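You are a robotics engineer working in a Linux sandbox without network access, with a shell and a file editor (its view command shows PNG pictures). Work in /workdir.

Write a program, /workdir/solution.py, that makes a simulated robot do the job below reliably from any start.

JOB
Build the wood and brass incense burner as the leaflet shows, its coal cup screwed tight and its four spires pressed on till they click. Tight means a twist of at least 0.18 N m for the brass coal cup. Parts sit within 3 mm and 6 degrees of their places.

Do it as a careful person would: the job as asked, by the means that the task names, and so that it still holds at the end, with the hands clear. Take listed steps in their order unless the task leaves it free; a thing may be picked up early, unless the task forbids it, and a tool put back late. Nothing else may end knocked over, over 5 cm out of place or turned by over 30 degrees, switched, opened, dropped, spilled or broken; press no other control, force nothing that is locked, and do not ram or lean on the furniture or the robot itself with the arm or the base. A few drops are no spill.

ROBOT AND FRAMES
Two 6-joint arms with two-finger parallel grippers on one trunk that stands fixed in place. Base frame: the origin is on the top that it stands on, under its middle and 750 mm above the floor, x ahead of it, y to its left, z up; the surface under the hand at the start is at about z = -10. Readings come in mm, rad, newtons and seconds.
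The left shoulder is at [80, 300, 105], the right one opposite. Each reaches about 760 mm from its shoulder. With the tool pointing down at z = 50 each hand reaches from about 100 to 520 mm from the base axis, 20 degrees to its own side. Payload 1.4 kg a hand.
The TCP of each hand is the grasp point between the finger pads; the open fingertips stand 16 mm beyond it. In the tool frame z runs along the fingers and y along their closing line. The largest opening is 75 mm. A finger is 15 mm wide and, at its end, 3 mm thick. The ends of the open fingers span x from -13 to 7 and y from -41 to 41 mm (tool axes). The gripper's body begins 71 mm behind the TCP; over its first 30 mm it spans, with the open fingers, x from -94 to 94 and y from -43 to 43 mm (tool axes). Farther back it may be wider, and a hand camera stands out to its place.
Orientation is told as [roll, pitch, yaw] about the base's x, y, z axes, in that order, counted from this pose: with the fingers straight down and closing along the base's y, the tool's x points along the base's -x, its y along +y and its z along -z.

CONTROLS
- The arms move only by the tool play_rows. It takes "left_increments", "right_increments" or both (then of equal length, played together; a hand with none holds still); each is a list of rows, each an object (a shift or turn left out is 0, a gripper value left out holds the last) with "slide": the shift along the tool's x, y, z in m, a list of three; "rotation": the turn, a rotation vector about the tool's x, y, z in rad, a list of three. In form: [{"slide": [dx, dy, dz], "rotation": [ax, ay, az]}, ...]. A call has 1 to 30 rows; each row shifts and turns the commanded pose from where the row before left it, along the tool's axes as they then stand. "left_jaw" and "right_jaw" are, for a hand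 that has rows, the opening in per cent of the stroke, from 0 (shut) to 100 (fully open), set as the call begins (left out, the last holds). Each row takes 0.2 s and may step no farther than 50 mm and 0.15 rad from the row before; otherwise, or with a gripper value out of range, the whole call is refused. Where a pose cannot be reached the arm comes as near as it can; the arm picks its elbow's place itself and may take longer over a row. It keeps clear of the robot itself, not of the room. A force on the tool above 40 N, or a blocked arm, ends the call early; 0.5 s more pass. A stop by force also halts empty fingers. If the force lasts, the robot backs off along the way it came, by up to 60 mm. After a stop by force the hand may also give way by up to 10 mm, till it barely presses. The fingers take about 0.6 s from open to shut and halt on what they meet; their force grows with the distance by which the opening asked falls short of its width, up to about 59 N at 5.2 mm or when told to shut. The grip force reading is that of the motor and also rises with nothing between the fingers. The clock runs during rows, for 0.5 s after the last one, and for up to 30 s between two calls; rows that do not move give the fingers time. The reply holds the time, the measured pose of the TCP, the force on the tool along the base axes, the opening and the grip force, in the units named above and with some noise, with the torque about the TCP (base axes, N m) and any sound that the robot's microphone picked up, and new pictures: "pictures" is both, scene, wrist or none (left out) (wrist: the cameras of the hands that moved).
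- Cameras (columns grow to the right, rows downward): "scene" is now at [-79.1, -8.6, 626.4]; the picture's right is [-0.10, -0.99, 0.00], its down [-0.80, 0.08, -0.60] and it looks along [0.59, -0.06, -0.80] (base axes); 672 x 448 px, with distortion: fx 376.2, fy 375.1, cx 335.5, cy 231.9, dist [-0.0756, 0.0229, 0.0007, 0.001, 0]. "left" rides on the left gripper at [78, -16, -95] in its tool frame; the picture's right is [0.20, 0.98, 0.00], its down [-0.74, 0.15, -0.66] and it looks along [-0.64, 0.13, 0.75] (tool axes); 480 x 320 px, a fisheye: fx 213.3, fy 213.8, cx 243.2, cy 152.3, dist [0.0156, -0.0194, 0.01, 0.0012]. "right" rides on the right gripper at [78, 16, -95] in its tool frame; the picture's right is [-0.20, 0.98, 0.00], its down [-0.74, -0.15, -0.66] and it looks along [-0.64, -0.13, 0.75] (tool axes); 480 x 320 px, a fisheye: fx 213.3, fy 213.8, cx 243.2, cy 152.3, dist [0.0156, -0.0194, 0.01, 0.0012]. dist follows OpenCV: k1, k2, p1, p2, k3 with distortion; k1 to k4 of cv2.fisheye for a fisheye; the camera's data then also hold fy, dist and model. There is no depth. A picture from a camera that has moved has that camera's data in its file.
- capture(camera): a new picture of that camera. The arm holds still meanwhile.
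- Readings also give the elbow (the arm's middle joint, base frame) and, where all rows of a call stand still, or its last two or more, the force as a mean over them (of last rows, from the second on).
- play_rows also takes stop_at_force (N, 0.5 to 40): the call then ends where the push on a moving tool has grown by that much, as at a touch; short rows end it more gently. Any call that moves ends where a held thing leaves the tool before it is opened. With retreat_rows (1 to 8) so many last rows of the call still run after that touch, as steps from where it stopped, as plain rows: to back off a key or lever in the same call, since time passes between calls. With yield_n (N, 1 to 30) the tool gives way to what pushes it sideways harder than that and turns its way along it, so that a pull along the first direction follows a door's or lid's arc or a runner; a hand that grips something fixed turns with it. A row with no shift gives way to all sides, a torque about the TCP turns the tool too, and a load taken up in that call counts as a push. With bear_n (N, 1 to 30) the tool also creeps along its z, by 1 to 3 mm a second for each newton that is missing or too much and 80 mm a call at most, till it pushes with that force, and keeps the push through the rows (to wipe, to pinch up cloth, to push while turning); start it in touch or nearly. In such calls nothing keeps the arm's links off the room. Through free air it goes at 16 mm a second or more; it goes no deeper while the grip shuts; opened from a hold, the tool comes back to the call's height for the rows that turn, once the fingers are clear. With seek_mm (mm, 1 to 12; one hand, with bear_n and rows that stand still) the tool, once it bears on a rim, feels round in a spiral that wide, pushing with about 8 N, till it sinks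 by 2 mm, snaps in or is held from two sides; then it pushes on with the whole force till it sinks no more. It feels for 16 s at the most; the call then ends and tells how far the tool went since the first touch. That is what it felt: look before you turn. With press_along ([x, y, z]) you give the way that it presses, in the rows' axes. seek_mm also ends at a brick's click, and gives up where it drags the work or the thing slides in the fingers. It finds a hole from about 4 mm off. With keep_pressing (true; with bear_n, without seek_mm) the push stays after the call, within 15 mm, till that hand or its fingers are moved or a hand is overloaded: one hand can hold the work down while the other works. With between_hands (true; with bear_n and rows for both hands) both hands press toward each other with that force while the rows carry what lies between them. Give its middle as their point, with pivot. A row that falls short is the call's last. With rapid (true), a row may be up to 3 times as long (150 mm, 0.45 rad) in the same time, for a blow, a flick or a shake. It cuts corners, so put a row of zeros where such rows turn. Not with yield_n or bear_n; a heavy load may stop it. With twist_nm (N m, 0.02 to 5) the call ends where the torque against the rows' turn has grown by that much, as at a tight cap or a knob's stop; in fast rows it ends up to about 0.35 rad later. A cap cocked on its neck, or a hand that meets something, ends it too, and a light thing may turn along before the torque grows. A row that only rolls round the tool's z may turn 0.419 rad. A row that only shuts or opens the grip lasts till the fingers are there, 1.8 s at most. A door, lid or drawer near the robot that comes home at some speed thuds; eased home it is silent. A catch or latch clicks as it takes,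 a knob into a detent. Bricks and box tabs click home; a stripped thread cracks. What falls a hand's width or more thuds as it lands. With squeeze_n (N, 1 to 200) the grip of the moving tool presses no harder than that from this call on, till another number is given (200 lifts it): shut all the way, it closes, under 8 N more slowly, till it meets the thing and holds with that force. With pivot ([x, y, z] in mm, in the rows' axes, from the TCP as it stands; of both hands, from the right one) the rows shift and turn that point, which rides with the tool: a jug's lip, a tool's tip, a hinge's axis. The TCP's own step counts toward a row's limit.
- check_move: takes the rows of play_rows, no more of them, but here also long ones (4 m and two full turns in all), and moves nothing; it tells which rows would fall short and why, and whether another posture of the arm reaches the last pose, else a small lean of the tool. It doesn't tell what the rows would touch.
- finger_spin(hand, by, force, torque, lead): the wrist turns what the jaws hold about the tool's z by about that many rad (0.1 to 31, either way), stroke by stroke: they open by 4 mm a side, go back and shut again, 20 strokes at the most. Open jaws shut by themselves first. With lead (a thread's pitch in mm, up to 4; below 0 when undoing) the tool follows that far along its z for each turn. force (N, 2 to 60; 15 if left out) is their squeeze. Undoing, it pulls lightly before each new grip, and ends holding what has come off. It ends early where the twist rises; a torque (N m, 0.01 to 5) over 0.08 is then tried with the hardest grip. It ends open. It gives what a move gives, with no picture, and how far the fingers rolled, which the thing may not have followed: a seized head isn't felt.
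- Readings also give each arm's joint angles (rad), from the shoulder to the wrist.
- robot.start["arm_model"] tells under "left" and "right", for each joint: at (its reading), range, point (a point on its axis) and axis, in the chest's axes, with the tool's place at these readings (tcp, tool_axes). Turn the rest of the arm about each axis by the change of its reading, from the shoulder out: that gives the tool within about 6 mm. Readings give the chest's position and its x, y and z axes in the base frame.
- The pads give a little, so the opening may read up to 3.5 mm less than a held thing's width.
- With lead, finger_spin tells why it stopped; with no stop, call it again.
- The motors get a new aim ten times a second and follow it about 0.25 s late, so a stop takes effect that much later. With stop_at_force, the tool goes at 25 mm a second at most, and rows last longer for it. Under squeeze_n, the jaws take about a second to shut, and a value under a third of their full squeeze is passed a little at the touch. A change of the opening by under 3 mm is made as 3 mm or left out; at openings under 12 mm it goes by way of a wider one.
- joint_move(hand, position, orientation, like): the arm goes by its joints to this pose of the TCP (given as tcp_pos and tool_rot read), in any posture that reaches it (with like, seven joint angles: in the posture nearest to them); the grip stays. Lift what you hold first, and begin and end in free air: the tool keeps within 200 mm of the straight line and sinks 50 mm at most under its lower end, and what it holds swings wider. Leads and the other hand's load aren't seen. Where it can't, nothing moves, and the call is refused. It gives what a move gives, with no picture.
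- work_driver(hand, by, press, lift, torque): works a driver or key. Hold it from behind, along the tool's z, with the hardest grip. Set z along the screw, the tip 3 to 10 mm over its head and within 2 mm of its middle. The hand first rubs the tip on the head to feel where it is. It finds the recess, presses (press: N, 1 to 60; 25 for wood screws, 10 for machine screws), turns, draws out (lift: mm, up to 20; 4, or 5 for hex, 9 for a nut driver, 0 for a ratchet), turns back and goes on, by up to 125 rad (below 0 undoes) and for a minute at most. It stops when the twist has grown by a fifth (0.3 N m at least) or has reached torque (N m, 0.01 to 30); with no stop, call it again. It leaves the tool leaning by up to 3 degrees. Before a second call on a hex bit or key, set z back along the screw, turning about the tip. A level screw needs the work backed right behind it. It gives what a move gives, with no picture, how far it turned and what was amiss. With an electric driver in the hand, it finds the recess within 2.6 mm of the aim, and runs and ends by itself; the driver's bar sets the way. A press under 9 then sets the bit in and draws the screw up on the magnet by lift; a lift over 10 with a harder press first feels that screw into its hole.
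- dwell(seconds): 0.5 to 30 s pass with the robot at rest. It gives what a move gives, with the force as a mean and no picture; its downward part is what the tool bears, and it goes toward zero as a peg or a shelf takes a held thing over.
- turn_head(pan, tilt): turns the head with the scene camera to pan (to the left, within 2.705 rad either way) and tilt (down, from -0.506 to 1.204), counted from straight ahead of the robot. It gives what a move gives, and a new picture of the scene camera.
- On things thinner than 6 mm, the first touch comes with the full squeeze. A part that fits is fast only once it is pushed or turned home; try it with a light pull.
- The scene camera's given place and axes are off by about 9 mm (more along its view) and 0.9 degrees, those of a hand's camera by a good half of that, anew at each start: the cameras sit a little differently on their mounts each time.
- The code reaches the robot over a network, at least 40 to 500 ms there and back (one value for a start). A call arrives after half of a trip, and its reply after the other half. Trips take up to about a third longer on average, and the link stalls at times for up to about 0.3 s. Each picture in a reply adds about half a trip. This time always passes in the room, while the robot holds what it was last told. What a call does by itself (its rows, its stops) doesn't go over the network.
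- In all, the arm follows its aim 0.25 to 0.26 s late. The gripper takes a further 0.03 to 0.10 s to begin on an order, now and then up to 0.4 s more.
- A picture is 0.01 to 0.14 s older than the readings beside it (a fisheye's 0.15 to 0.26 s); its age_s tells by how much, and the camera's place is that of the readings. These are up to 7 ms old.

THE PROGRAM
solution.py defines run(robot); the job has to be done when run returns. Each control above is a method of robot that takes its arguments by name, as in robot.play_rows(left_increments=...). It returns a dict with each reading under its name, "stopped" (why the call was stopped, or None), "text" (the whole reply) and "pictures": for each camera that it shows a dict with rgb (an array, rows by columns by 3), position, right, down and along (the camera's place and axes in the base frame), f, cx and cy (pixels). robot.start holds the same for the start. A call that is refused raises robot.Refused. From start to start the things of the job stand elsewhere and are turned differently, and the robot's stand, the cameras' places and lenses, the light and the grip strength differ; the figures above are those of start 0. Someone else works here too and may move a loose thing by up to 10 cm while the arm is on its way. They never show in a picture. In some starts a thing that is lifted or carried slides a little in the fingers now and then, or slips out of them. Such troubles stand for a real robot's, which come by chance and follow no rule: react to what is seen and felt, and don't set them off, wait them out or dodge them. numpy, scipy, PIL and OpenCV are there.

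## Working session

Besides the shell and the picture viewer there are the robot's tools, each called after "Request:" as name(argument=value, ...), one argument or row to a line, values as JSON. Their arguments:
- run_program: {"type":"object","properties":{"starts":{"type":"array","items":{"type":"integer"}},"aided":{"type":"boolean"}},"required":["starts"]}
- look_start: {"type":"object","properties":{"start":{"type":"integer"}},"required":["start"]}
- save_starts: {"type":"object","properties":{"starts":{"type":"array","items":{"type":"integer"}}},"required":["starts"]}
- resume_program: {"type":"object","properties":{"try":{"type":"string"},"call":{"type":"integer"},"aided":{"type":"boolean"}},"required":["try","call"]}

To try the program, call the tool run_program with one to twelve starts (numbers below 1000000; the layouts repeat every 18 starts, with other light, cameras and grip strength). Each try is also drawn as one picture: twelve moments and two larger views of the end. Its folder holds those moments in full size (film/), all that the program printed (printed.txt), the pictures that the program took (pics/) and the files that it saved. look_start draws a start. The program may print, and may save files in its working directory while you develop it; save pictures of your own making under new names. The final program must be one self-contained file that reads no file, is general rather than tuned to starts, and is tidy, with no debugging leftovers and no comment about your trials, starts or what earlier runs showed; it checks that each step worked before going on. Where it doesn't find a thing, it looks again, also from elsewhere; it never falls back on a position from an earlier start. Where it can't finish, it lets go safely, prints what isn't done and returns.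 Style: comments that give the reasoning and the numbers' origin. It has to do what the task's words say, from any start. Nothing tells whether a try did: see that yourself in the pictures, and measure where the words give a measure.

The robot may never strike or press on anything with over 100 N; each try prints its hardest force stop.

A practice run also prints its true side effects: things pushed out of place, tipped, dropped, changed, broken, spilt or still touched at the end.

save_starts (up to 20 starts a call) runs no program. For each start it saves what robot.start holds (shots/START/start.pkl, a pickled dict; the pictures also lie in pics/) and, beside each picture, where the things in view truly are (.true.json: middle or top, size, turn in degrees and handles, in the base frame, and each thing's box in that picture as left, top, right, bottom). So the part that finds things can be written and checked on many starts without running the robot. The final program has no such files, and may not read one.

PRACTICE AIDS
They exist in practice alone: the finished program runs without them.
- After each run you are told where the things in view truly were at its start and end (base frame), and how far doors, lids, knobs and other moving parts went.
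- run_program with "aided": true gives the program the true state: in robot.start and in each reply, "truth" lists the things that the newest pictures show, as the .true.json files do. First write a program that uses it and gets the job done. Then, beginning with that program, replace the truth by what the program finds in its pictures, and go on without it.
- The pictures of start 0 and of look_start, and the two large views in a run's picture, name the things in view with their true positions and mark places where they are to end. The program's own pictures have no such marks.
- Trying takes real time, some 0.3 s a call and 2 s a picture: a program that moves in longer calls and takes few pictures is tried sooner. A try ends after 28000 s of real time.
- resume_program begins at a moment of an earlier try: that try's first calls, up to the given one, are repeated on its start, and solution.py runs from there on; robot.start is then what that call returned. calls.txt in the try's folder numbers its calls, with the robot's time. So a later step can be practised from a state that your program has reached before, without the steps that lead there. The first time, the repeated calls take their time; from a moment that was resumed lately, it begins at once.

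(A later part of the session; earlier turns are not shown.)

```bash
cd /workdir && cat src/a_geometry.py src/b_shapes.py src/c_parts.py
```

```text
import collections
import contextlib
import functools
import itertools

import cv2
import numpy as np
from scipy import ndimage
from scipy.linalg import block_diag
from scipy.sparse.csgraph import dijkstra
from scipy.spatial import ConvexHull
from scipy.spatial.transform import Rotation

# --------------------------------------------------------------------------------------
# Poses are 4 x 4 matrices in mm, alone or in stacks. A small motion is six numbers:
# a shift and a rotation vector.
# --------------------------------------------------------------------------------------

UP = np.array([0.0, 0.0, 1.0])
DOWN = np.diag([-1.0, 1.0, -1.0])  # the tool's axes at roll = pitch = yaw = 0
DEG = np.pi / 180
X, Y, Z = range(3)


def turn(axis, angle):
    """The rotation matrices about X, Y or Z."""
    result = np.tile(np.eye(3), np.shape(angle) + (1, 1))
    i, j = (axis + 1) % 3, (axis + 2) % 3
    result[..., i, i] = result[..., j, j] = np.cos(angle)
    result[..., j, i], result[..., i, j] = np.sin(angle), -np.sin(angle)
    return result


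def rot(vector):
    return cv2.Rodrigues(np.array(vector, float))[0]


def rotvec(matrix):
    return Rotation.from_matrix(matrix).as_rotvec()


def norm(v):
    return np.sqrt(np.square(v).sum(-1))


def unit(v):
    return np.asarray(v, float) / np.maximum(norm(v), 1e-9)[..., None]


def wrap(angle, period=2 * np.pi):
    return (angle + period / 2) % period - period / 2


def swing(a, b):
    """The shortest turn that takes the direction a to b, as a rotation vector."""
    axis = np.cross(a, b)
    return unit(axis) * np.arctan2(norm(axis), np.dot(a, b))


def pose(place=(0, 0, 0), axes=np.eye(3)):
    stack = np.broadcast_shapes(np.shape(place)[:-1], np.shape(axes)[:-2])
    result = np.tile(np.eye(4), stack + (1, 1))
    result[..., :3, :3], result[..., :3, 3] = axes, place
    return result


def inverse(frame):
    return np.linalg.inv(frame)


def apply(frame, points):
    points = np.asarray(points, float)
    if points.ndim == 1:
        return frame[..., :3, :3] @ points + frame[..., :3, 3]
    return points @ np.swapaxes(frame[..., :3, :3], -1, -2) + frame[..., None, :3, 3]


def shifted(frame, shift):
    return pose(frame[..., :3, 3] + shift, frame[..., :3, :3])


def spun(frame, angle):
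    """The pose turned about its own z."""
    return frame @ pose(axes=turn(Z, angle))


def about(point, axes):
    """The motion that turns by a rotation matrix about a point."""
    return pose(point - axes @ point, axes)


def nudged(frame, motion):
    """The pose after a small motion along its own axes."""
    return frame @ pose(motion[:3], rot(motion[3:]))


def motion(start, end):
    """The small motion that nudges one pose into another."""
    step = inverse(start) @ end
    return np.r_[step[:3, 3], rotvec(step[:3, :3])]


def adjoint(frame):
    """The matrix that restates a small motion of a pose about the origin of its parent."""
    axes = frame[:3, :3]
    return np.block([[axes, np.cross(frame[:3, 3], axes.T).T], [0 * axes, axes]])


def bearing(vector):
    return np.arctan2(vector[..., 1], vector[..., 0])


def lean(frame):
    """The angle between a pose's z and that of its parent."""
    return np.arccos(np.clip(frame[..., 2, 2], -1, 1))


def between(a, b, share):
    axes = a[:3, :3] @ rot(share * motion(a, b)[3:])
    return pose(a[:3, 3] + share * (b[:3, 3] - a[:3, 3]), axes)


# --------------------------------------------------------------------------------------
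# Shapes. Every part is made of round or square bodies, each given by its profile.
# --------------------------------------------------------------------------------------

TABLE, WOOD, BRASS, RED, BEECH, FINGER, HOLE, PAINT, ROOM = range(9)
# Usual colours of these materials as shares of the lit table's red, green and blue.
COLOURS = np.array([[0.85, 0.85, 0.85], [0.42, 0.25, 0.21], [0.62, 0.47, 0.14],
                    [0.60, 0.15, 0.17], [0.85, 0.68, 0.48], [0.22, 0.24, 0.28],
                    [0.10, 0.06, 0.05], [0.65, 0.47, 0.18], [0.12, 0.12, 0.12]])
DARK = 0.25  # even in the hand's shadow the table is brighter than this
NEAR = 90  # mm; what is farther from the middle of an arm's link is no obstacle to it
CORNERS = np.array([[1.0, 1.0], [-1.0, 1.0], [-1.0, -1.0], [1.0, -1.0]])


def spaced(length, step):
    """Shares of a line's length, about a step apart and clear of its ends."""
    count = max(1, int(round(length / step)))
    return (np.arange(count) + 0.5) / count


class Body:
    """A closed profile of (half width, height), anticlockwise, swept round or square."""

    def __init__(self, material, profile, square=False, at=(0, 0, 0)):
        self.material, self.square, self.at = material, square, np.array(at, float)
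        corners = np.array(profile, float)
        runs = np.roll(corners, -1, 0) - corners
        real = np.maximum(corners[:, 0], corners[:, 0] + runs[:, 0]) > 0  # not on the axis
        self.start, self.run = corners[real], runs[real]
        self.normal = unit(self.run[:, ::-1] * [1, -1])
        self.step = 3.0 if square else min(2.0, max(0.8, corners[:, 0].max() / 6))
        self.middle = self.at + UP * (corners[:, 1].min() + corners[:, 1].max()) / 2
        self.extent = np.hypot(corners[:, 0].max() * (1.42 if square else 1),
                               np.ptp(corners[:, 1]) / 2) + 0.1
        self.flank = np.array([[*(a + s * d), *d, *n] for a, d, n
                               in zip(self.start, self.run, self.normal) if abs(n[0]) > 0.05
                               for s in spaced(norm(d), self.step)])
        self.creases = np.array(list(self._creases()))
        # Distances from the profile, in half millimetres and out to NEAR, are kept as a table.
        cells = np.round(2 * (corners + [0, NEAR])).astype(np.int32)
        inside = cv2.fillPoly(np.zeros(cells.max(0)[::-1] + 2 * NEAR, np.uint8), [cells], 1)
        self.field = (ndimage.distance_transform_edt(1 - inside)
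                      - ndimage.distance_transform_edt(inside)).astype(np.float32) / 2

    def _creases(self):
        """Rows of a point on a sharp edge, its direction, and the two faces' normals."""
        for (r, z), n, m in zip(self.start, self.normal, np.roll(self.normal, 1, 0)):
            if r == 0:
                continue
            faces = [[0, 1, 0], [n[0], 0, n[1]], [m[0], 0, m[1]]]
            if self.square:
                for side, s in itertools.product(range(4), spaced(2 * r, self.step)):
                    yield np.array([[r, r * (2 * s - 1), z]] + faces) @ turn(Z, side * np.pi / 2)
            else:
                for s in spaced(2 * np.pi * r, self.step):
                    yield np.array([[r, 0, z]] + faces) @ turn(Z, 2 * np.pi * s)
        for side, (r, z, dr, dz, nr, nz) in itertools.product(range(4 * self.square), self.flank):
            yield np.array([[r, r, z], unit([dr, dr, dz]), [nr, 0, nz],
                            [0, nr, nz]]) @ turn(Z, side * np.pi / 2)

    def edges(self, eye):
        """Points and directions of the outline seen from the eye, and of plain creases."""
        eye = eye - self.at
        point, along, one, two = self.creases.transpose(1, 0, 2)
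        sees_one, sees_two = ((eye - point) * one).sum(1) > 0, ((eye - point) * two).sum(1) > 0
        keep = (sees_one != sees_two) | (sees_one & ((one * two).sum(1) < 0.5))
        point, along = [point[keep]], [along[keep]]
        if not self.square:
            r, z, dr, dz, nr, nz = self.flank.T
            cosine = (r - nz * (eye[2] - z) / nr) / max(np.hypot(*eye[:2]), 1e-6)
            keep = abs(cosine) < 1
            for side in (1, -1):
                a = np.arctan2(eye[1], eye[0]) + side * np.arccos(np.clip(cosine, -1, 1))
                point.append(np.c_[r * np.cos(a), r * np.sin(a), z][keep])
                along.append(unit(np.c_[dr * np.cos(a), dr * np.sin(a), dz])[keep])
        return np.vstack(point) + self.at, np.vstack(along)

    def width(self, x, y):
        return np.maximum(abs(x), abs(y)) if self.square else np.hypot(x, y)

    def distance(self, points):
        x, y, z = np.moveaxis(points - self.at, -1, 0)
        rows, columns = self.field.shape
        return self.field[np.clip(2 * (z + NEAR) + 0.5, 0, rows - 1).astype(int),
                          np.minimum(2 * self.width(x, y) + 0.5, columns - 1).astype(int)]

    def trace(self, eye, rays):
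        """How far each ray from the eye goes before it meets this body."""
        depth = np.full(len(rays), np.inf)
        near = norm(np.cross(rays, self.middle - eye)) < self.extent
        if not near.any():
            return depth
        (ex, ey, ez), (x, y, z) = eye - self.at, rays[near].T[:, :, None]
        nr, nz = self.normal.T
        rest = (self.normal * self.start).sum(1) - nz * ez
        with np.errstate(all='ignore'):
            if self.square:
                t = np.array([(rest - nr * e) / (nr * d + nz * z)
                              for e, d in ((ex, x), (-ex, -x), (ey, y), (-ey, -y))])
            else:
                a = nr ** 2 * (x * x + y * y) - (nz * z) ** 2
                b = nr ** 2 * (ex * x + ey * y) + rest * nz * z
                root = np.sqrt(np.maximum(b * b - a * (nr ** 2 * (ex * ex + ey * ey) - rest ** 2), 0))
                t = np.array([(-b - root) / a, (-b + root) / a])
            dr = self.width(ex + t * x, ey + t * y) - self.start[:, 0]
            dz = ez + t * z - self.start[:, 1]
            share = (dr * self.run[:, 0] + dz * self.run[:, 1]) / norm(self.run) ** 2
            met = (abs(dr * nr + dz * nz) < 0.01) & (share >= 0) & (share <= 1) & (t > 0)
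        depth[near] = np.where(met, t, np.inf).min((0, 2))
        return depth


class Shape:
    """Bodies, and marks (closed polygons such as painted panels) on their faces."""

    def __init__(self, bodies, marks=()):
        self.bodies = bodies
        rows = [[*(a + s * (b - a)), *unit(b - a), *polygon.mean(0), outside, inside]
                for polygon, inside, outside in marks
                for a, b in zip(polygon, np.roll(polygon, -1, 0)) for s in spaced(norm(b - a), 3)]
        self.marks = np.array(rows).reshape(-1, 11)


def ring(radius, x, y, z, count=16):
    a = 2 * np.pi * np.arange(count) / count
    return np.c_[x + radius * np.cos(a), y + radius * np.sin(a), np.full(count, z)]


def panels(half_width, height, slope, half_size, pitch, diamond):
    """The painted panels on four sloping sides, each with a row of five red diamonds."""
    tips = diamond * np.array([[1, 0], [0, 1], [-1, 0], [0, -1]])
    flat = [(CORNERS * half_size, PAINT, WOOD)] + [(tips + [i * pitch, 0], RED, PAINT)
                                                   for i in range(-2, 3)]
    face = pose([half_width, 0, height], turn(Y, slope))
    return [(apply(pose(axes=turn(Z, side * np.pi / 2)) @ face, polygon @ np.eye(3)[1:]), *paints)
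            for side in range(4) for polygon, *paints in flat]


class Block:
    """A convex body between two cross-sections."""

    def __init__(self, material, first, second, capped):
        corners = np.vstack([first, second])
        self.material, self.middle = material, corners.mean(0)
        self.extent = norm(corners - self.middle).max()
        self.planes = np.unique(ConvexHull(corners).equations.round(6), axis=0)
        lines = list(zip(first, second)) + list(zip(first, np.roll(first, 1, 0))) * capped
        self.lines = np.array([[a + s * (b - a), unit(b - a)] for a, b in lines
                               for s in spaced(norm(b - a), 1.5)])

    def edges(self, eye):
        normals, offsets = self.planes[:, :3], self.planes[:, 3]
        on = abs(self.lines[:, 0] @ normals.T + offsets) < 0.01
        facing = normals @ eye + offsets > 0
        outline = self.lines[(on & facing).any(1) & (on & ~facing).any(1)]
        return outline[:, 0], outline[:, 1]

    def distance(self, points):
        return (points @ self.planes[:, :3].T + self.planes[:, 3]).max(-1)

    def trace(self, eye, rays):
        slope = rays @ self.planes[:, :3].T + 1e-12
        t = -(self.planes[:, :3] @ eye + self.planes[:, 3]) / slope
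        enter, leave = np.where(slope < 0, t, 0).max(1), np.where(slope > 0, t, np.inf).min(1)
        return np.where(enter < leave, enter, np.inf)


# A finger's cross-sections from the tip back, fitted to the hand cameras' pictures:
# z, rear x, front x, and the inner and outer y counted from the pad.
FINGER_SECTIONS = [(16, -5.6, 5.3, 0.15, 2.75), (3.9, -16.6, 5.3, 0.15, 5.0),
                   (-11, -30.5, 5.3, 1.0, 7.65), (-42, -58.5, 5.6, 2.9, 20.4),
                   (-66, -80, 6, 3, 26)]


@functools.lru_cache(None)
def fingers(opening, pieces=4):
    blocks = []
    for side in (1, -1):
        cuts = [np.array([[x, side * (opening / 2 + y), z] for x, y in
                          ((rear, inner), (front, inner), (front, outer), (rear, outer))])
                for z, rear, front, inner, outer in FINGER_SECTIONS]
        blocks += [Block(FINGER, cuts[i], cuts[i + 1], i == 0) for i in range(pieces)]
    return Shape(blocks)


class Balls:
    """Balls that stand in for an arm where it hides things."""

    material = FINGER

    def __init__(self, middles, radii):
        self.middles, self.radii = middles, radii

    def trace(self, eye, rays):
        ahead = rays @ (self.middles - eye).T
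        inside = self.radii ** 2 + ahead ** 2 - norm(self.middles - eye) ** 2
        return np.where((inside > 0) & (ahead > 0), ahead, np.inf).min(1)


# --------------------------------------------------------------------------------------
# The parts. Their profiles were fitted to close pictures, to about 0.3 mm. A part's origin
# is the middle of its lower end, and its z points up when it is in its place.
# --------------------------------------------------------------------------------------

FOOT_TOP, ROD_TOP = 53.9, 150.6
TENON, SHAFT = 11.0, 64.0  # a pillar's ends, and its length between them (the spindle's too)
HEAD_FLOOR, HEAD_RIM, PIN = 22.0, 48.0, 8.5
CUP_RIM, DOME_LIP = 54.0, 6.2
THREAD, PITCH = 4.0, 1.0  # how far the cup is screwed down, and how far with each turn
WALL_SLOPE = np.arctan2(60 - 46.1, HEAD_RIM - HEAD_FLOOR)  # of the head's outer faces
SPINS = np.arange(0, 360, 15) * DEG


def mirrored(half, length):
    return half + [(r, length - z) for r, z in half[::-1]]


def grip(point, depth, tilt, axes=np.eye(3)):
    """The tool with a point at some depth between its pads, and its camera side tilted down."""
    return pose(point, axes @ turn(Y, -tilt * DEG) @ DOWN) @ pose([1, 0, -depth])


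class Kind:
    """A kind of thing. The first of its bodies is the main one."""

    def __init__(self, name, bodies, marks=()):
        self.name, self.shape, self.body = name, Shape(bodies, marks), bodies[0]


class Part(Kind):
    """A kind of round or square thing.

    rests: the leans, in degrees, in which it can lie on the table, the usual one first;
    width: between the pads when it is held; hold: the height on it that the pads take;
    depth: how far beyond the TCP that is; tilts: the tool's, in degrees, the best first;
    travel: how far it sinks from where it first meets its peg or hole to its seat;
    weight: in newtons."""

    def __init__(self, name, bodies, marks=(), rests=(0,), width=0, hold=0, depth=0, tilts=(),
                 travel=0, weight=0.3):
        super().__init__(name, bodies, marks)
        self.rests, self.width, self.hold, self.depth = rests, width, hold, depth
        self.travel, self.weight = travel, weight
        self.radius, self.height = self.body.start.max(0)
        self.reversal = pose(UP * self.height, DOWN)  # turns it end for end
        self.spins = SPINS[::6] if self.body.square else SPINS
        self.grips = [(grip(UP * hold, depth, tilt), abs(tilt - tilts[0]) / 40) for tilt in tilts]
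        # A few points on its edges, about a centimetre apart, stand for it when it is carried.
        points = np.vstack([body.creases[:, 0] + body.at for body in bodies])
        cells = points // min(self.radius, 15)
        self.skin = points[np.unique(cells, axis=0, return_index=True)[1]]

    def span(self, hold):
        """Its width between the pads in a grip, which is the tool's pose in its own frame."""
        return self.height if abs(hold[2, 1]) > 0.9 else self.width

    def resting(self, rest, headings):
        """Its poses on a level face, with its middle over that face's origin."""
        sine, cosine = np.sin(rest * DEG), np.cos(rest * DEG)
        place = [-sine * self.height / 2, 0, (self.body.start @ [sine, -cosine]).max()]
        return pose(axes=turn(Z, headings)) @ pose(place, turn(Y, rest * DEG))


FOOT = Part('foot',
            [Body(WOOD, [(0, 0), (62, 0), (62, 11.4), (58, 11.4), (43.9, 39.9), (46, 40),
                         (46, FOOT_TOP), (0, FOOT_TOP)], square=True),
             Body(BRASS, [(0, FOOT_TOP), (2.8, FOOT_TOP), (2.8, ROD_TOP - 1.5), (1.6, ROD_TOP),
                          (0, ROD_TOP)])],
            [(ring(4.8, *corner * 30, FOOT_TOP), HOLE, WOOD) for corner in CORNERS]
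            + panels(51.6, 26.1, -25.3 * DEG, (35, 9.2), 12.6, 6))
HOLDER = Part('pillar holder', [Body(BEECH, [(0, 0), (50, 0), (50, 20), (0, 20)], square=True)])
TIN = Part('tin of polish', [Body(BRASS, [(0, 0), (39.5, 0), (39.5, 28), (0, 28)])])
SPINDLE = Part('spindle',
               [Body(RED, mirrored([(0, 0), (12.7, 0), (12.7, 7.7), (7.9, 14), (11.4, 23),
                                    (12.2, 29)], SHAFT))],
               [(ring(4, 0, 0, SHAFT), HOLE, RED)],
               rests=(0, 90), width=26, hold=60, depth=5, tilts=(30, 20, 10, 0, -12, 40, 50, 60, 72),
               travel=ROD_TOP - FOOT_TOP)
PILLAR = Part('pillar',
              [Body(WOOD, mirrored([(0, 0), (3.2, 0), (4.35, 1.5), (4.35, TENON), (8.8, TENON),
                                    (8.8, 18.2), (8.1, 24.3), (6.5, 27.4), (8.2, 40.8)],
                                   SHAFT + 2 * TENON))],
              rests=(90,), width=18, hold=70, depth=5, tilts=(24, 32, 14, 2, -12, 42, 52, 62, 74),
              travel=TENON)
HEAD = Part('head',
            [Body(WOOD, [(0, 0), (46.1, 0), (46.1, 21.7), (60, HEAD_RIM), (45.1, HEAD_RIM),
                         (36, HEAD_FLOOR), (0, HEAD_FLOOR)], square=True)]
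            + [Body(BRASS, [(0, 0), (2.3, 0), (2.3, PIN - 1), (1.4, PIN), (0, PIN)],
                    at=(*corner * 53, HEAD_RIM)) for corner in CORNERS],
            [(ring(3.7, 0, 0, HEAD_FLOOR), HOLE, WOOD)] + panels(53.3, 35, WALL_SLOPE, (38.5, 9.3), 13.8, 6.2),
            width=13.5, weight=1.8, travel=ROD_TOP - FOOT_TOP - SHAFT)
CUP = Part('coal cup',
           [Body(BRASS, [(0, 0), (15.7, 0), (15.5, 15.6), (23.8, 25.4), (27.3, 37.6),
                         (27.5, CUP_RIM), (25, CUP_RIM), (24.5, 38), (15, 23), (0, 23)])],
           rests=(0, 71), width=55, weight=1.5, hold=46, depth=6, tilts=(28, 18, 5, -8, 38, 48, 58),
           travel=HEAD.travel - HEAD_FLOOR)
SPIRE = Part('spire',
             [Body(BRASS, [(0, 0), (7.3, 0), (7.3, 2.7), (6.5, 5), (7.3, 7.5), (7.2, 16.7),
                           (4.6, 23.2), (1, 33), (0, 33)])],
             [(ring(3, 0, 0, 0)[::-1], HOLE, BRASS)],
             rests=(90, 0), width=14.5, hold=13, depth=10, tilts=(30, 20, 10, 0, 40, 48, 56), travel=PIN)
DOME = Part('dome',
            [Body(BRASS, [(0, 0), (24, 0), (24, DOME_LIP), (28, DOME_LIP), (27.2, 8.5), (23.6, 16),
                          (18.5, 22), (12, 26.8), (5.4, 31), (6.8, 35), (6.8, 45.6), (0, 50.5)])],
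            rests=(0, 119), width=14, hold=41, depth=10, tilts=(35, 25, 12, 0, -12, 45, 55),
            travel=DOME_LIP)
# A camera that is level with a pillar's top can hardly tell whether it leans that way.
PILLAR.grips = [(hold, cost + (lean(hold) < 145 * DEG)) for hold, cost in PILLAR.grips]
# The head is wider than the hand opens, so it is taken by a wall. It would swing till the
# wall's outer face lay flat on a pad, so the tool leans by that slope from the outset.
HEAD.grips = [(grip([0, -49.5, 39.5], 7, tilt, turn(X, WALL_SLOPE) @ turn(Z, side)),
               abs(tilt - 15) / 40) for tilt in (-10, 2, 15, 28, 40) for side in (0, np.pi)]

# In the leaflet's order: what each kind of part goes on, and its seats there.
SEATS = {SPINDLE: (FOOT, [pose(FOOT_TOP * UP)]),
         PILLAR: (FOOT, [pose([*corner * 30, FOOT_TOP - TENON]) for corner in CORNERS]),
         HEAD: (FOOT, [pose((FOOT_TOP + SHAFT) * UP)]),
         CUP: (HEAD, [pose(HEAD_FLOOR * UP)]),
         SPIRE: (HEAD, [pose([*corner * 53, HEAD_RIM]) for corner in CORNERS]),
         DOME: (CUP, [pose((CUP_RIM - DOME_LIP) * UP)])}
HOLDER_SEATS = [pose([*corner * 26, HOLDER.height - TENON]) for corner in CORNERS]

# The leaflet is an A3 card that leans back on a prop; its x runs to the reader's right.
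LEAFLET_FACE = pose([0, -97, 0], turn(X, 63.2 * DEG))
LEAFLET = Kind('leaflet',
               [Block(TABLE, *[np.array([[x, -97, 0], [x, 97, 0], [x, 37, 265]], float)
                               for x in (-210, 210)], False)],
               [(apply(LEAFLET_FACE, (CORNERS * 34 + [102, 49]) @ np.eye(2, 3)), WOOD, TABLE)])
# The middles of its printed pictures, the dark square "from above" first.
LEAFLET_PRINT = apply(LEAFLET_FACE, np.array(
    [[102, 49], [-100, 30], [-100, 71], [-149, 118], [-48, 125], [-149, 203], [-49, 201],
     [52, 200], [153, 233]]) @ np.eye(2, 3))
```

```bash
cd /workdir && cat src/d_vision.py src/e_arm.py
```

```text
# --------------------------------------------------------------------------------------
# Vision: the edges that the shapes should show are matched with those in a picture.
# --------------------------------------------------------------------------------------

class View:
    """A picture with its lens, in colours relative to the lit table."""

    def __init__(self, picture):
        self.focal = np.array([picture['f'], picture.get('fy', picture['f'])])
        self.centre = np.array([picture['cx'], picture['cy']])
        self.fisheye = picture.get('model') == 'fisheye'
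        self.dist = np.array(picture.get('dist', np.zeros(5)), float)
        axes = np.array([picture['right'], picture['down'], picture['along']]).T
        self.given = pose(picture['position'], rot(rotvec(axes)))
        rgb = picture['rgb'].astype(np.float32)
        self.size = np.array(rgb.shape[1::-1])
        # The pale table is the largest bright area below the horizon, so it serves as white.
        grid = np.mgrid[:self.size[0]:6, :self.size[1]:6].reshape(2, -1).T
        fall = self.rays(grid) @ self.given[2, :3]
        low = rgb[tuple(grid[fall <= max(-0.2, np.percentile(fall, 20))].T[::-1])]
        self.white = np.median(low[low.sum(1) >= 0.7 * np.percentile(low.sum(1), 95)], 0)
        self.colour = cv2.GaussianBlur(rgb / np.maximum(self.white, 1), (0, 0), 0.7)
        self.confirmed = set()  # the frames that it has shown to be where they are believed

    def pixels(self, points):
        """Where points, given in the camera's axes, appear."""
        x, y, z = np.moveaxis(points, -1, 0)
        k = self.dist
        if self.fisheye:
            r = np.maximum(np.hypot(x, y), 1e-9)
            a = np.arctan2(r, z)
            scale = a * np.polyval([*k[3::-1], 1], a * a) / r
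            return np.stack([x * scale, y * scale], -1) * self.focal + self.centre
        z = np.maximum(z, 0.5 * np.hypot(x, y))  # the polynomial fails far outside the picture
        x, y = x / z, y / z
        r2 = x * x + y * y
        scale = np.polyval([k[4], k[1], k[0], 1], r2)
        return np.stack([x * scale + 2 * k[2] * x * y + k[3] * (r2 + 2 * x * x),
                         y * scale + 2 * k[3] * x * y + k[2] * (r2 + 2 * y * y)],
                        -1) * self.focal + self.centre

    def rays(self, pixels):
        """Unit directions, in the camera's axes, of an array of pixels."""
        flat = (np.asarray(pixels, float) - self.centre) / self.focal
        if not self.fisheye and len(flat):
            flat = cv2.undistortPoints(flat.reshape(-1, 1, 2), np.eye(3), self.dist)[:, 0]
            return unit(np.c_[flat, np.ones(len(flat))])
        a = bent = np.maximum(norm(flat), 1e-9)
        for _ in range(4):
            a = bent / np.polyval([*self.dist[3::-1], 1], np.minimum(a * a, 2.5))
        return np.c_[flat * (np.sin(a) / bent)[:, None], np.cos(a)]

    def shows(self, pixels, border=3):
        inside = ((pixels > border) & (pixels < self.size - 1 - border)).all(-1)
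        if self.fisheye:  # its picture is a disc as wide as the frame
            inside &= norm(pixels - self.centre) < self.size[0] / 2 - 8 - border
        return inside

    def sample(self, pixels):
        where = np.moveaxis(pixels, -1, 0)[::-1]
        return np.stack([ndimage.map_coordinates(self.colour[..., c], where, order=1, mode='nearest')
                         for c in range(3)], -1)


def trace(scene, rays):
    """Depth, material and number of the first thing on each ray.

    A scene is a list of (shape, pose in the camera's frame)."""
    depth = np.full(len(rays), np.inf)
    material, owner = np.full(len(rays), TABLE), np.full(len(rays), -1)
    for number, (shape, frame) in enumerate(scene):
        eye, local = inverse(frame)[:3, 3], rays @ frame[:3, :3]
        for body in shape.bodies:
            reach = body.trace(eye, local)
            first = reach < depth
            depth[first], material[first], owner[first] = reach[first], body.material, number
    return depth, material, owner


class Outline:
    """The visible edges of the first thing of a scene, with the colour step expected at each."""

    def __init__(self, view, scene):
        self.view = view
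        shape, frame = scene[0]
        eye = inverse(frame)[:3, 3]
        # A mark is of no use if it looks thin, or is seen so flatly that the varnish outshines it.
        self.points, self.along, middles = np.split(shape.marks[:, :9], 3, axis=1)
        pixel, across = self.project(frame)
        broad = ((view.pixels(apply(frame, middles)) - pixel) * across).sum(1) > 1.8
        normals = unit(np.cross(self.along, middles - self.points))
        marks = shape.marks[broad & ((normals * unit(eye - middles)).sum(1) > 0.3)]
        found = [(marks[:, :3], marks[:, 3:6])] + [body.edges(eye) for body in shape.bodies]
        self.points, self.along = map(np.vstack, zip(*found))
        pixel, across = self.project(frame)
        # Blur makes edge points less than two pixels apart say the same.
        cells = np.c_[pixel // 2, np.round(across), norm(apply(frame, self.points)) // 8]
        chosen = np.unique(cells, axis=0, return_index=True)[1]
        chosen = chosen[view.shows(pixel[chosen])]
        # Rays just beside an edge tell whether it is hidden and what lies on its two sides.
        # Those further out tell whether another edge is so near that blur would merge them.
        beside = pixel[chosen] + np.array([-0.3, 0.3, -2.0, 2.0])[:, None, None] * across[chosen]
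        depth, material, owner = (a.reshape(4, len(chosen)) for a
                                  in trace(scene, view.rays(beside.reshape(-1, 2))))
        keep = ((depth[:2].max(0) > norm(apply(frame, self.points[chosen])) - 1)
                & (owner[:2] == 0).any(0) & (material[:2] == material[2:]).all(0))
        marked = chosen < len(marks)
        material[:2, marked] = marks[chosen[marked], 9:].T
        self.points, self.along = self.points[chosen[keep]], self.along[chosen[keep]]
        sides, own = material[:2, keep], owner[:2, keep] == 0
        self.outward = 1.0 * own[0] - own[1]
        # Other edges show only by their shading, which also decides if wood is the darker side.
        # Brass beside wood mirrors it.
        self.wooden = (sides == WOOD).any(0)
        self.plain = (sides[0] != sides[1]) & ~(self.wooden & np.isin(sides, (FINGER, RED, BRASS)).any(0))
        if shape.bodies[0].material == BRASS:  # broad, steep flanks fade into what they mirror
            flare = (self.points[:, :2] * self.along[:, :2]).sum(1) * self.along[:, 2]
            self.plain &= (flare < -0.1) | (self.along[:, 2] == 0) | (norm(self.points[:, :2]) < 12)
        # Behind an edge with nothing known there lies the pale table or the dark room.
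        self.open = 1.0 * (sides[1] == TABLE) - (sides[0] == TABLE)
        steps = np.diff(COLOURS[[sides, np.where(sides == TABLE, ROOM, sides)]], axis=1)[:, 0]
        # Brass mirrors light and dark, so only its hue counts.
        self.steps = unit(steps - steps.mean(2, keepdims=True) * (sides == BRASS).any(0)[:, None])

    def project(self, frame):
        pixel = self.view.pixels(apply(frame, self.points))
        along = unit(self.view.pixels(apply(frame, self.points + 0.05 * self.along)) - pixel)
        return pixel, along[:, ::-1] * [1, -1]

    def flow(self, frame):
        """How the edge points' pixels change with a small motion of the thing: n x 2 x 6."""
        pixels = [self.view.pixels(apply(nudged(frame, step), self.points))
                  for step in 1e-4 * np.eye(7, 6)]
        return np.stack(pixels[:6] - pixels[6], -1) / 1e-4

    def slide(self, frame, spread):
        """The shift in the picture that fits best, given its covariance."""
        pixel, across = self.project(frame)
        reach = int(min(3.5 * np.sqrt(spread.diagonal().max()), 60)) + 1
        smooth = np.pad(cv2.GaussianBlur(self.view.colour, (0, 0), 1.2),
                        [(reach + 4, reach + 4)] * 2 + [(0, 0)], 'edge')
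        dx, dy = (cv2.Sobel(smooth, -1, *d) / 8 for d in ((1, 0), (0, 1)))
        dark = smooth[..., 1] < DARK
        chosen = np.flatnonzero(self.plain)
        shifts = np.mgrid[-reach:reach + 1, -reach:reach + 1].T
        score = np.zeros(shifts.shape[:2])
        for i in chosen[::1 + len(chosen) // 120]:
            here, behind = (np.s_[v:v + 2 * reach + 1, u:u + 2 * reach + 1] for u, v in
                            np.round([pixel[i], pixel[i] + 3 * self.open[i] * across[i]]).astype(int) + 4)
            step = np.where(dark[behind][..., None], self.steps[1][i], self.steps[0][i])
            gx, gy = (dx[here] * step).sum(2), (dy[here] * step).sum(2)
            size = np.maximum(gx * across[i, 0] + gy * across[i, 1]
                              - abs(gx * across[i, 1] - gy * across[i, 0]), 0)
            score += size / (size + 0.04)
        score *= 1 - ((shifts @ inverse(spread)) * shifts).sum(2) / 50
        return shifts.reshape(-1, 2)[score.argmax()]

    def match(self, frame, reach):
        """Find each edge in the picture within reach pixels of where the pose puts it."""
        pixel, self.across = self.project(frame)
        offsets = np.arange(-reach - 3, reach + 3.1, 0.5)
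        colours = self.view.sample(pixel[:, None] + offsets[:, None] * self.across[:, None])
        slope = (colours[:, 7:-3] - colours[:, 3:-7]) / 2
        dark = np.where(self.open[:, None] > 0, colours[:, 10:, 1], colours[:, :-10, 1]) < DARK
        step = np.where(dark[..., None], self.steps[1][:, None], self.steps[0][:, None])
        plain = self.plain[:, None] & ~(dark & (self.wooden & (self.open != 0))[:, None])
        size = np.where(plain, (slope * step).sum(2), norm(slope))
        size = np.maximum(size - 0.008, 0)  # grain gives slopes of about this much a pixel
        before, here, after = size[:, :-2], size[:, 1:-1], size[:, 2:]
        offsets = offsets[6:-6]
        peaks = here / (here + 0.05) * ((here >= before) & (here > after))
        best = (np.arange(len(pixel)), (peaks * np.exp(-0.5 * (offsets / reach) ** 2)).argmax(1))
        bend = np.minimum(before[best] - 2 * here[best] + after[best], -1e-6)
        offset = offsets[best[1]] + np.clip(0.25 * (before[best] - after[best]) / bend, -0.3, 0.3)
        self.found = pixel + offset[:, None] * self.across
        self.strength, self.trust = peaks[best], np.where(plain[:, 1:-1][best], 1, 0.5)

    def misses(self, frame):
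        """How far the matched edges lie from where a pose puts them, in pixels."""
        return ((self.view.pixels(apply(frame, self.points)) - self.found) * self.across).sum(1)

    def quality(self, frame):
        """The share of the edges, above all the plain ones, that lie where they belong."""
        self.match(frame, 2)
        met = (abs(self.misses(frame)) < 1) & (self.strength > 0.25 * self.trust)
        return float(np.average(met, weights=self.trust ** 2))


class Fit:
    """The pose in which the first thing of a scene has its edges on those of the picture.

    The spread is the covariance of its pose, as a small motion: first before, then after.
    Count is how many of the scene's first things move as one."""

    def __init__(self, view, scene, spread, count=1):
        start = scene[0][1]
        self.start, self.prior = start, spread
        self.frame, self.spread, self.quality = start, spread, 0.0
        self.outline = Outline(view, scene)
        if not self.visible():
            return
        flow = self.outline.flow(start)
        doubt = float(np.einsum('npi,ij,npj->n', flow, spread, flow).mean()) ** 0.5  # in pixels
        if doubt > 1.5 and self.outline.plain.mean() > 0.25:
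            mean = flow.mean(0)
            wander = mean @ spread @ mean.T + np.eye(2)
            shift = self.outline.slide(start, wander)
            self.frame = nudged(start, spread @ mean.T @ inverse(wander) @ shift)
        for reach in (9, 6) * (doubt > 12) + (6, 4) * (doubt > 4) + (3, 2, 2):
            moved = [(shape, self.frame @ inverse(start) @ frame) for shape, frame in scene[:count]]
            self.outline = Outline(view, moved + scene[count:])
            if not self.visible():
                return
            self.outline.match(self.frame, reach)
            self.settle(reach / 4)
        self.quality = self.outline.quality(self.frame)

    def visible(self):
        return np.where(self.outline.plain, 1, 0.25).sum() >= 12

    def shift(self):
        return motion(self.start, self.frame)

    def surprise(self):
        """The square of how many standard deviations the fit lies from where it began."""
        return self.shift() @ inverse(self.prior) @ self.shift()

    def evidence(self, spread):
        """The log likelihood of the edges found, but for a constant, had this been the spread."""
        pull = inverse(self.spread) @ self.shift()
        known = inverse(self.spread) - inverse(self.prior) + inverse(spread)
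        return (pull @ inverse(known) @ pull - np.linalg.slogdet(known @ spread)[1]) / 2

    def settle(self, tolerance):
        """Least squares that let stray edges go. A seventh unknown is how much blur and
        glare swell the whole outline (0.2 px); an edge point counts as good to 0.45 px."""
        outline = self.outline
        slopes = np.c_[np.einsum('np,npi->ni', outline.across, outline.flow(self.frame)),
                       outline.outward]
        weights = outline.trust * (outline.strength / 0.45) ** 2
        prior, swell = np.eye(7) / 0.2 ** 2, 0.0
        prior[:6, :6] = inverse(self.prior)
        for _ in range(4):
            misses = outline.misses(self.frame) + swell * outline.outward
            weighted = slopes.T * weights / (1 + (misses / tolerance) ** 2) ** 2
            after = inverse(weighted @ slopes + prior)
            step = -after @ (weighted @ misses + prior @ np.r_[self.shift(), swell])
            self.frame, swell = nudged(self.frame, step[:6]), swell + step[6]
        self.spread = after[:6, :6]


# --------------------------------------------------------------------------------------
# The arms: their kinematics, and the calls that move them.
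# --------------------------------------------------------------------------------------

# From robot.start["arm_model"]: each joint's axis, its angle at zero, and the next link.
JOINTS = [(Z, 0, (20, 0, 0)), (Y, 0, (0, 0, 264)), (Y, -np.pi / 2, (245, 0, 60)),
          (Y, -np.pi / 2, (0, 0, -74)), (X, 0, (0, 0, 0)), (Z, 0, (-44, 0, -166.3))]
# The joints' ranges. The elbow is straight at 0.24, where the arm would lose its way.
LOWEST = np.array([-2.58, -1.535, 0.42, -1.535, -1.535, -2.059])
HIGHEST = np.array([2.58, 2.059, 3.054, 1.535, 1.535, 2.059])
# N mm for each radian that a joint is held off its command, as pressing on the table shows.
STIFFNESS = np.array([78, 78, 78, 10, 10, 10]) * 1e3
ROW_UNITS = np.repeat([1000, 1], 3)


def room(postures):
    """How far postures are from the nearest end of a joint."""
    return np.minimum(postures - LOWEST, HIGHEST - postures).min(-1)


class Mishap(Exception):
    """A step did not go as it should, and has to be taken up anew."""


class Failure(Exception):
    """The job cannot be finished."""


class Arm:
    """One arm in the terms of its motors' readings."""

    def __init__(self, link, name, side):
        self.link, self.name, self.side = link, name, side
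        self.base = np.array([60.0, 300.0 * side, 105.0])
        self.hear(link.reply)
        self.command = self.read  # rows add up on the commanded pose, which no reading tells
        self.adrift = True  # so it is only roughly known at first, and after a stop
        self.balked = []  # the postures in which it has stopped short

    def hear(self, reply):
        axes = Rotation.from_euler('xyz', reply[self.name + '_tool_rot']).as_matrix() @ DOWN
        self.read = pose(reply[self.name + '_tcp_pos'], axes)
        self.load = np.r_[reply[self.name + '_wrist_force'],
                          1e3 * np.array(reply[self.name + '_wrist_torque'])]
        self.opening = reply[self.name + '_grip_width']

    def chain(self, angles):
        """The poses of the six links, each at its joint, and of the tool."""
        angles = np.asarray(angles, float)
        place, axes, frames = self.base, np.eye(3), []
        for number, (axis, zero, link) in enumerate(JOINTS):
            axes = axes @ turn(axis, angles[..., number] + zero)
            frames.append(pose(place, axes))
            place = place + axes @ np.array(link, float)
        return frames + [pose(place, axes @ DOWN)]

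    def solve(self, tool):
        """The joint angles, elbow up. Out of reach, the elbow comes out straight."""
        axes = tool[..., :3, :3] @ DOWN
        wrist = tool[..., :3, 3] - axes @ np.array(JOINTS[5][2]) - self.base
        first = bearing(wrist)
        rest = turn(Z, -first) @ axes
        pitch = np.arctan2(rest[..., 0, 2], rest[..., 2, 2])
        out = norm(wrist[..., :2]) - JOINTS[0][2][0] - JOINTS[3][2][2] * np.sin(pitch)
        high = wrist[..., 2] - JOINTS[3][2][2] * np.cos(pitch)
        upper, fore = norm(JOINTS[1][2]), norm(JOINTS[2][2])
        bend = np.arccos(np.clip((out ** 2 + high ** 2 - upper ** 2 - fore ** 2)
                                 / (2 * upper * fore), -1, 1))
        shoulder = np.arctan2(out, high) - np.arctan2(fore * np.sin(bend),
                                                      upper + fore * np.cos(bend))
        elbow = bend + np.arcsin(JOINTS[2][2][2] / fore)
        return np.stack([first, shoulder, elbow, pitch + np.pi - shoulder - elbow,
                         -np.arcsin(np.clip(rest[..., 1, 2], -1, 1)),
                         np.arctan2(rest[..., 1, 0], rest[..., 1, 1])], -1)

    def jacobian(self, angles):
        """The tool's shift and turn along the base axes (rows) for each joint (columns)."""
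        *links, tool = self.chain(angles)
        axes = np.array([link[:3, joint[0]] for link, joint in zip(links, JOINTS)])
        return np.c_[np.cross(axes, tool[:3, 3] - np.array(links)[:, :3, 3]), axes].T

    def lag(self):
        return self.solve(self.command) - self.solve(self.read)

    def give(self, point=(0, 0, 0), angles=None):
        """The joints' lag (rows) for each force and torque that a point of the tool exerts."""
        angles = self.solve(self.read) if angles is None else angles
        shift = adjoint(pose(-self.chain(angles)[-1][:3, :3] @ point))
        return (shift @ self.jacobian(angles) / STIFFNESS).T

    def recall(self):
        """After a call that ended early, the load tells where the command has been left."""
        self.command = self.chain(self.solve(self.read) - self.give() @ self.load)[-1]
        self.adrift = True

    def anchor(self):
        """In free air, a joint_move to the commanded pose makes sure of it again. That control
        falls short near the joints' ends."""
        if room(self.solve(self.command)) > 0.15:
            angles = Rotation.from_matrix(self.command[:3, :3] @ DOWN).as_euler('xyz')
            with contextlib.suppress(Mishap):
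                self.link.call('joint_move', hand=self.name, position=self.command[:3, 3].tolist(),
                               orientation=angles.tolist(),
                               like=self.link.reply[self.name + '_joint angles'])
                self.adrift = False

    def play(self, poses=(), opening=None, still=0, **options):
        """Command these poses, one a row. Returns why the arm stopped short, or None."""
        poses = [*poses] + [self.command, *poses][-1:] * still
        if opening is not None:
            options[self.name + '_jaw'] = float(np.clip(opening / 0.75, 0, 100))
        for first in range(0, len(poses), 30):
            rows = options[self.name + '_increments'] = []
            command = self.command
            for aim in poses[first:first + 30]:
                # The robot takes four decimals; the next row makes up for the rounding.
                step = (motion(command, aim) / ROW_UNITS).round(4)
                rows.append({'slide': step[:3].tolist(), 'rotation': step[3:].tolist()})
                command = nudged(command, step * ROW_UNITS)
            reply = self.link.call('play_rows', **options)
            self.command = command
            trouble = reply['stopped'] or next(
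                (reply[key] for key in reply if 'out of reach' in key), None)
            if trouble:
                self.balked.append(self.solve(self.read))
                self.recall()
                if 'now the measured one' in trouble:
                    self.command, self.adrift = self.read, False
                return str(trouble)
        return None

    def move(self, poses=(), **options):
        trouble = self.play(poses, **options)
        if trouble:
            raise Mishap(f'the {self.name} arm stopped: {trouble}')

    def line(self, posture, step, angle):
        """Poses along a straight way from the commanded pose, at most a step and an angle apart."""
        end = self.chain(np.clip(posture, LOWEST - 0.1 * np.eye(6)[2], HIGHEST))[-1]
        way = motion(self.command, end)
        count = int(max(norm(way[:3]) / step, norm(way[3:]) / angle)) + 1
        return [between(self.command, end, (i + 1) / count) for i in range(count)]

    def sweep(self, postures, step=40, angle=0.13):
        """Poses through joint postures, easing off at each so that the soft arm does not swing."""
        poses, start = [], self.solve(self.command)
        for end in postures:
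            for count in itertools.count(1):
                shares = (1 - np.cos(np.linspace(0, np.pi, count + 1))) / 2
                way = self.chain(start + shares[:, None] * (end - start))[-1]
                steps = inverse(way[:-1]) @ way[1:]
                if norm(steps[:, :3, 3]).max() < step and norm(rotvec(steps[:, :3, :3])).max() < angle:
                    break
            poses, start = poses + list(way[1:]), end
        return poses
```

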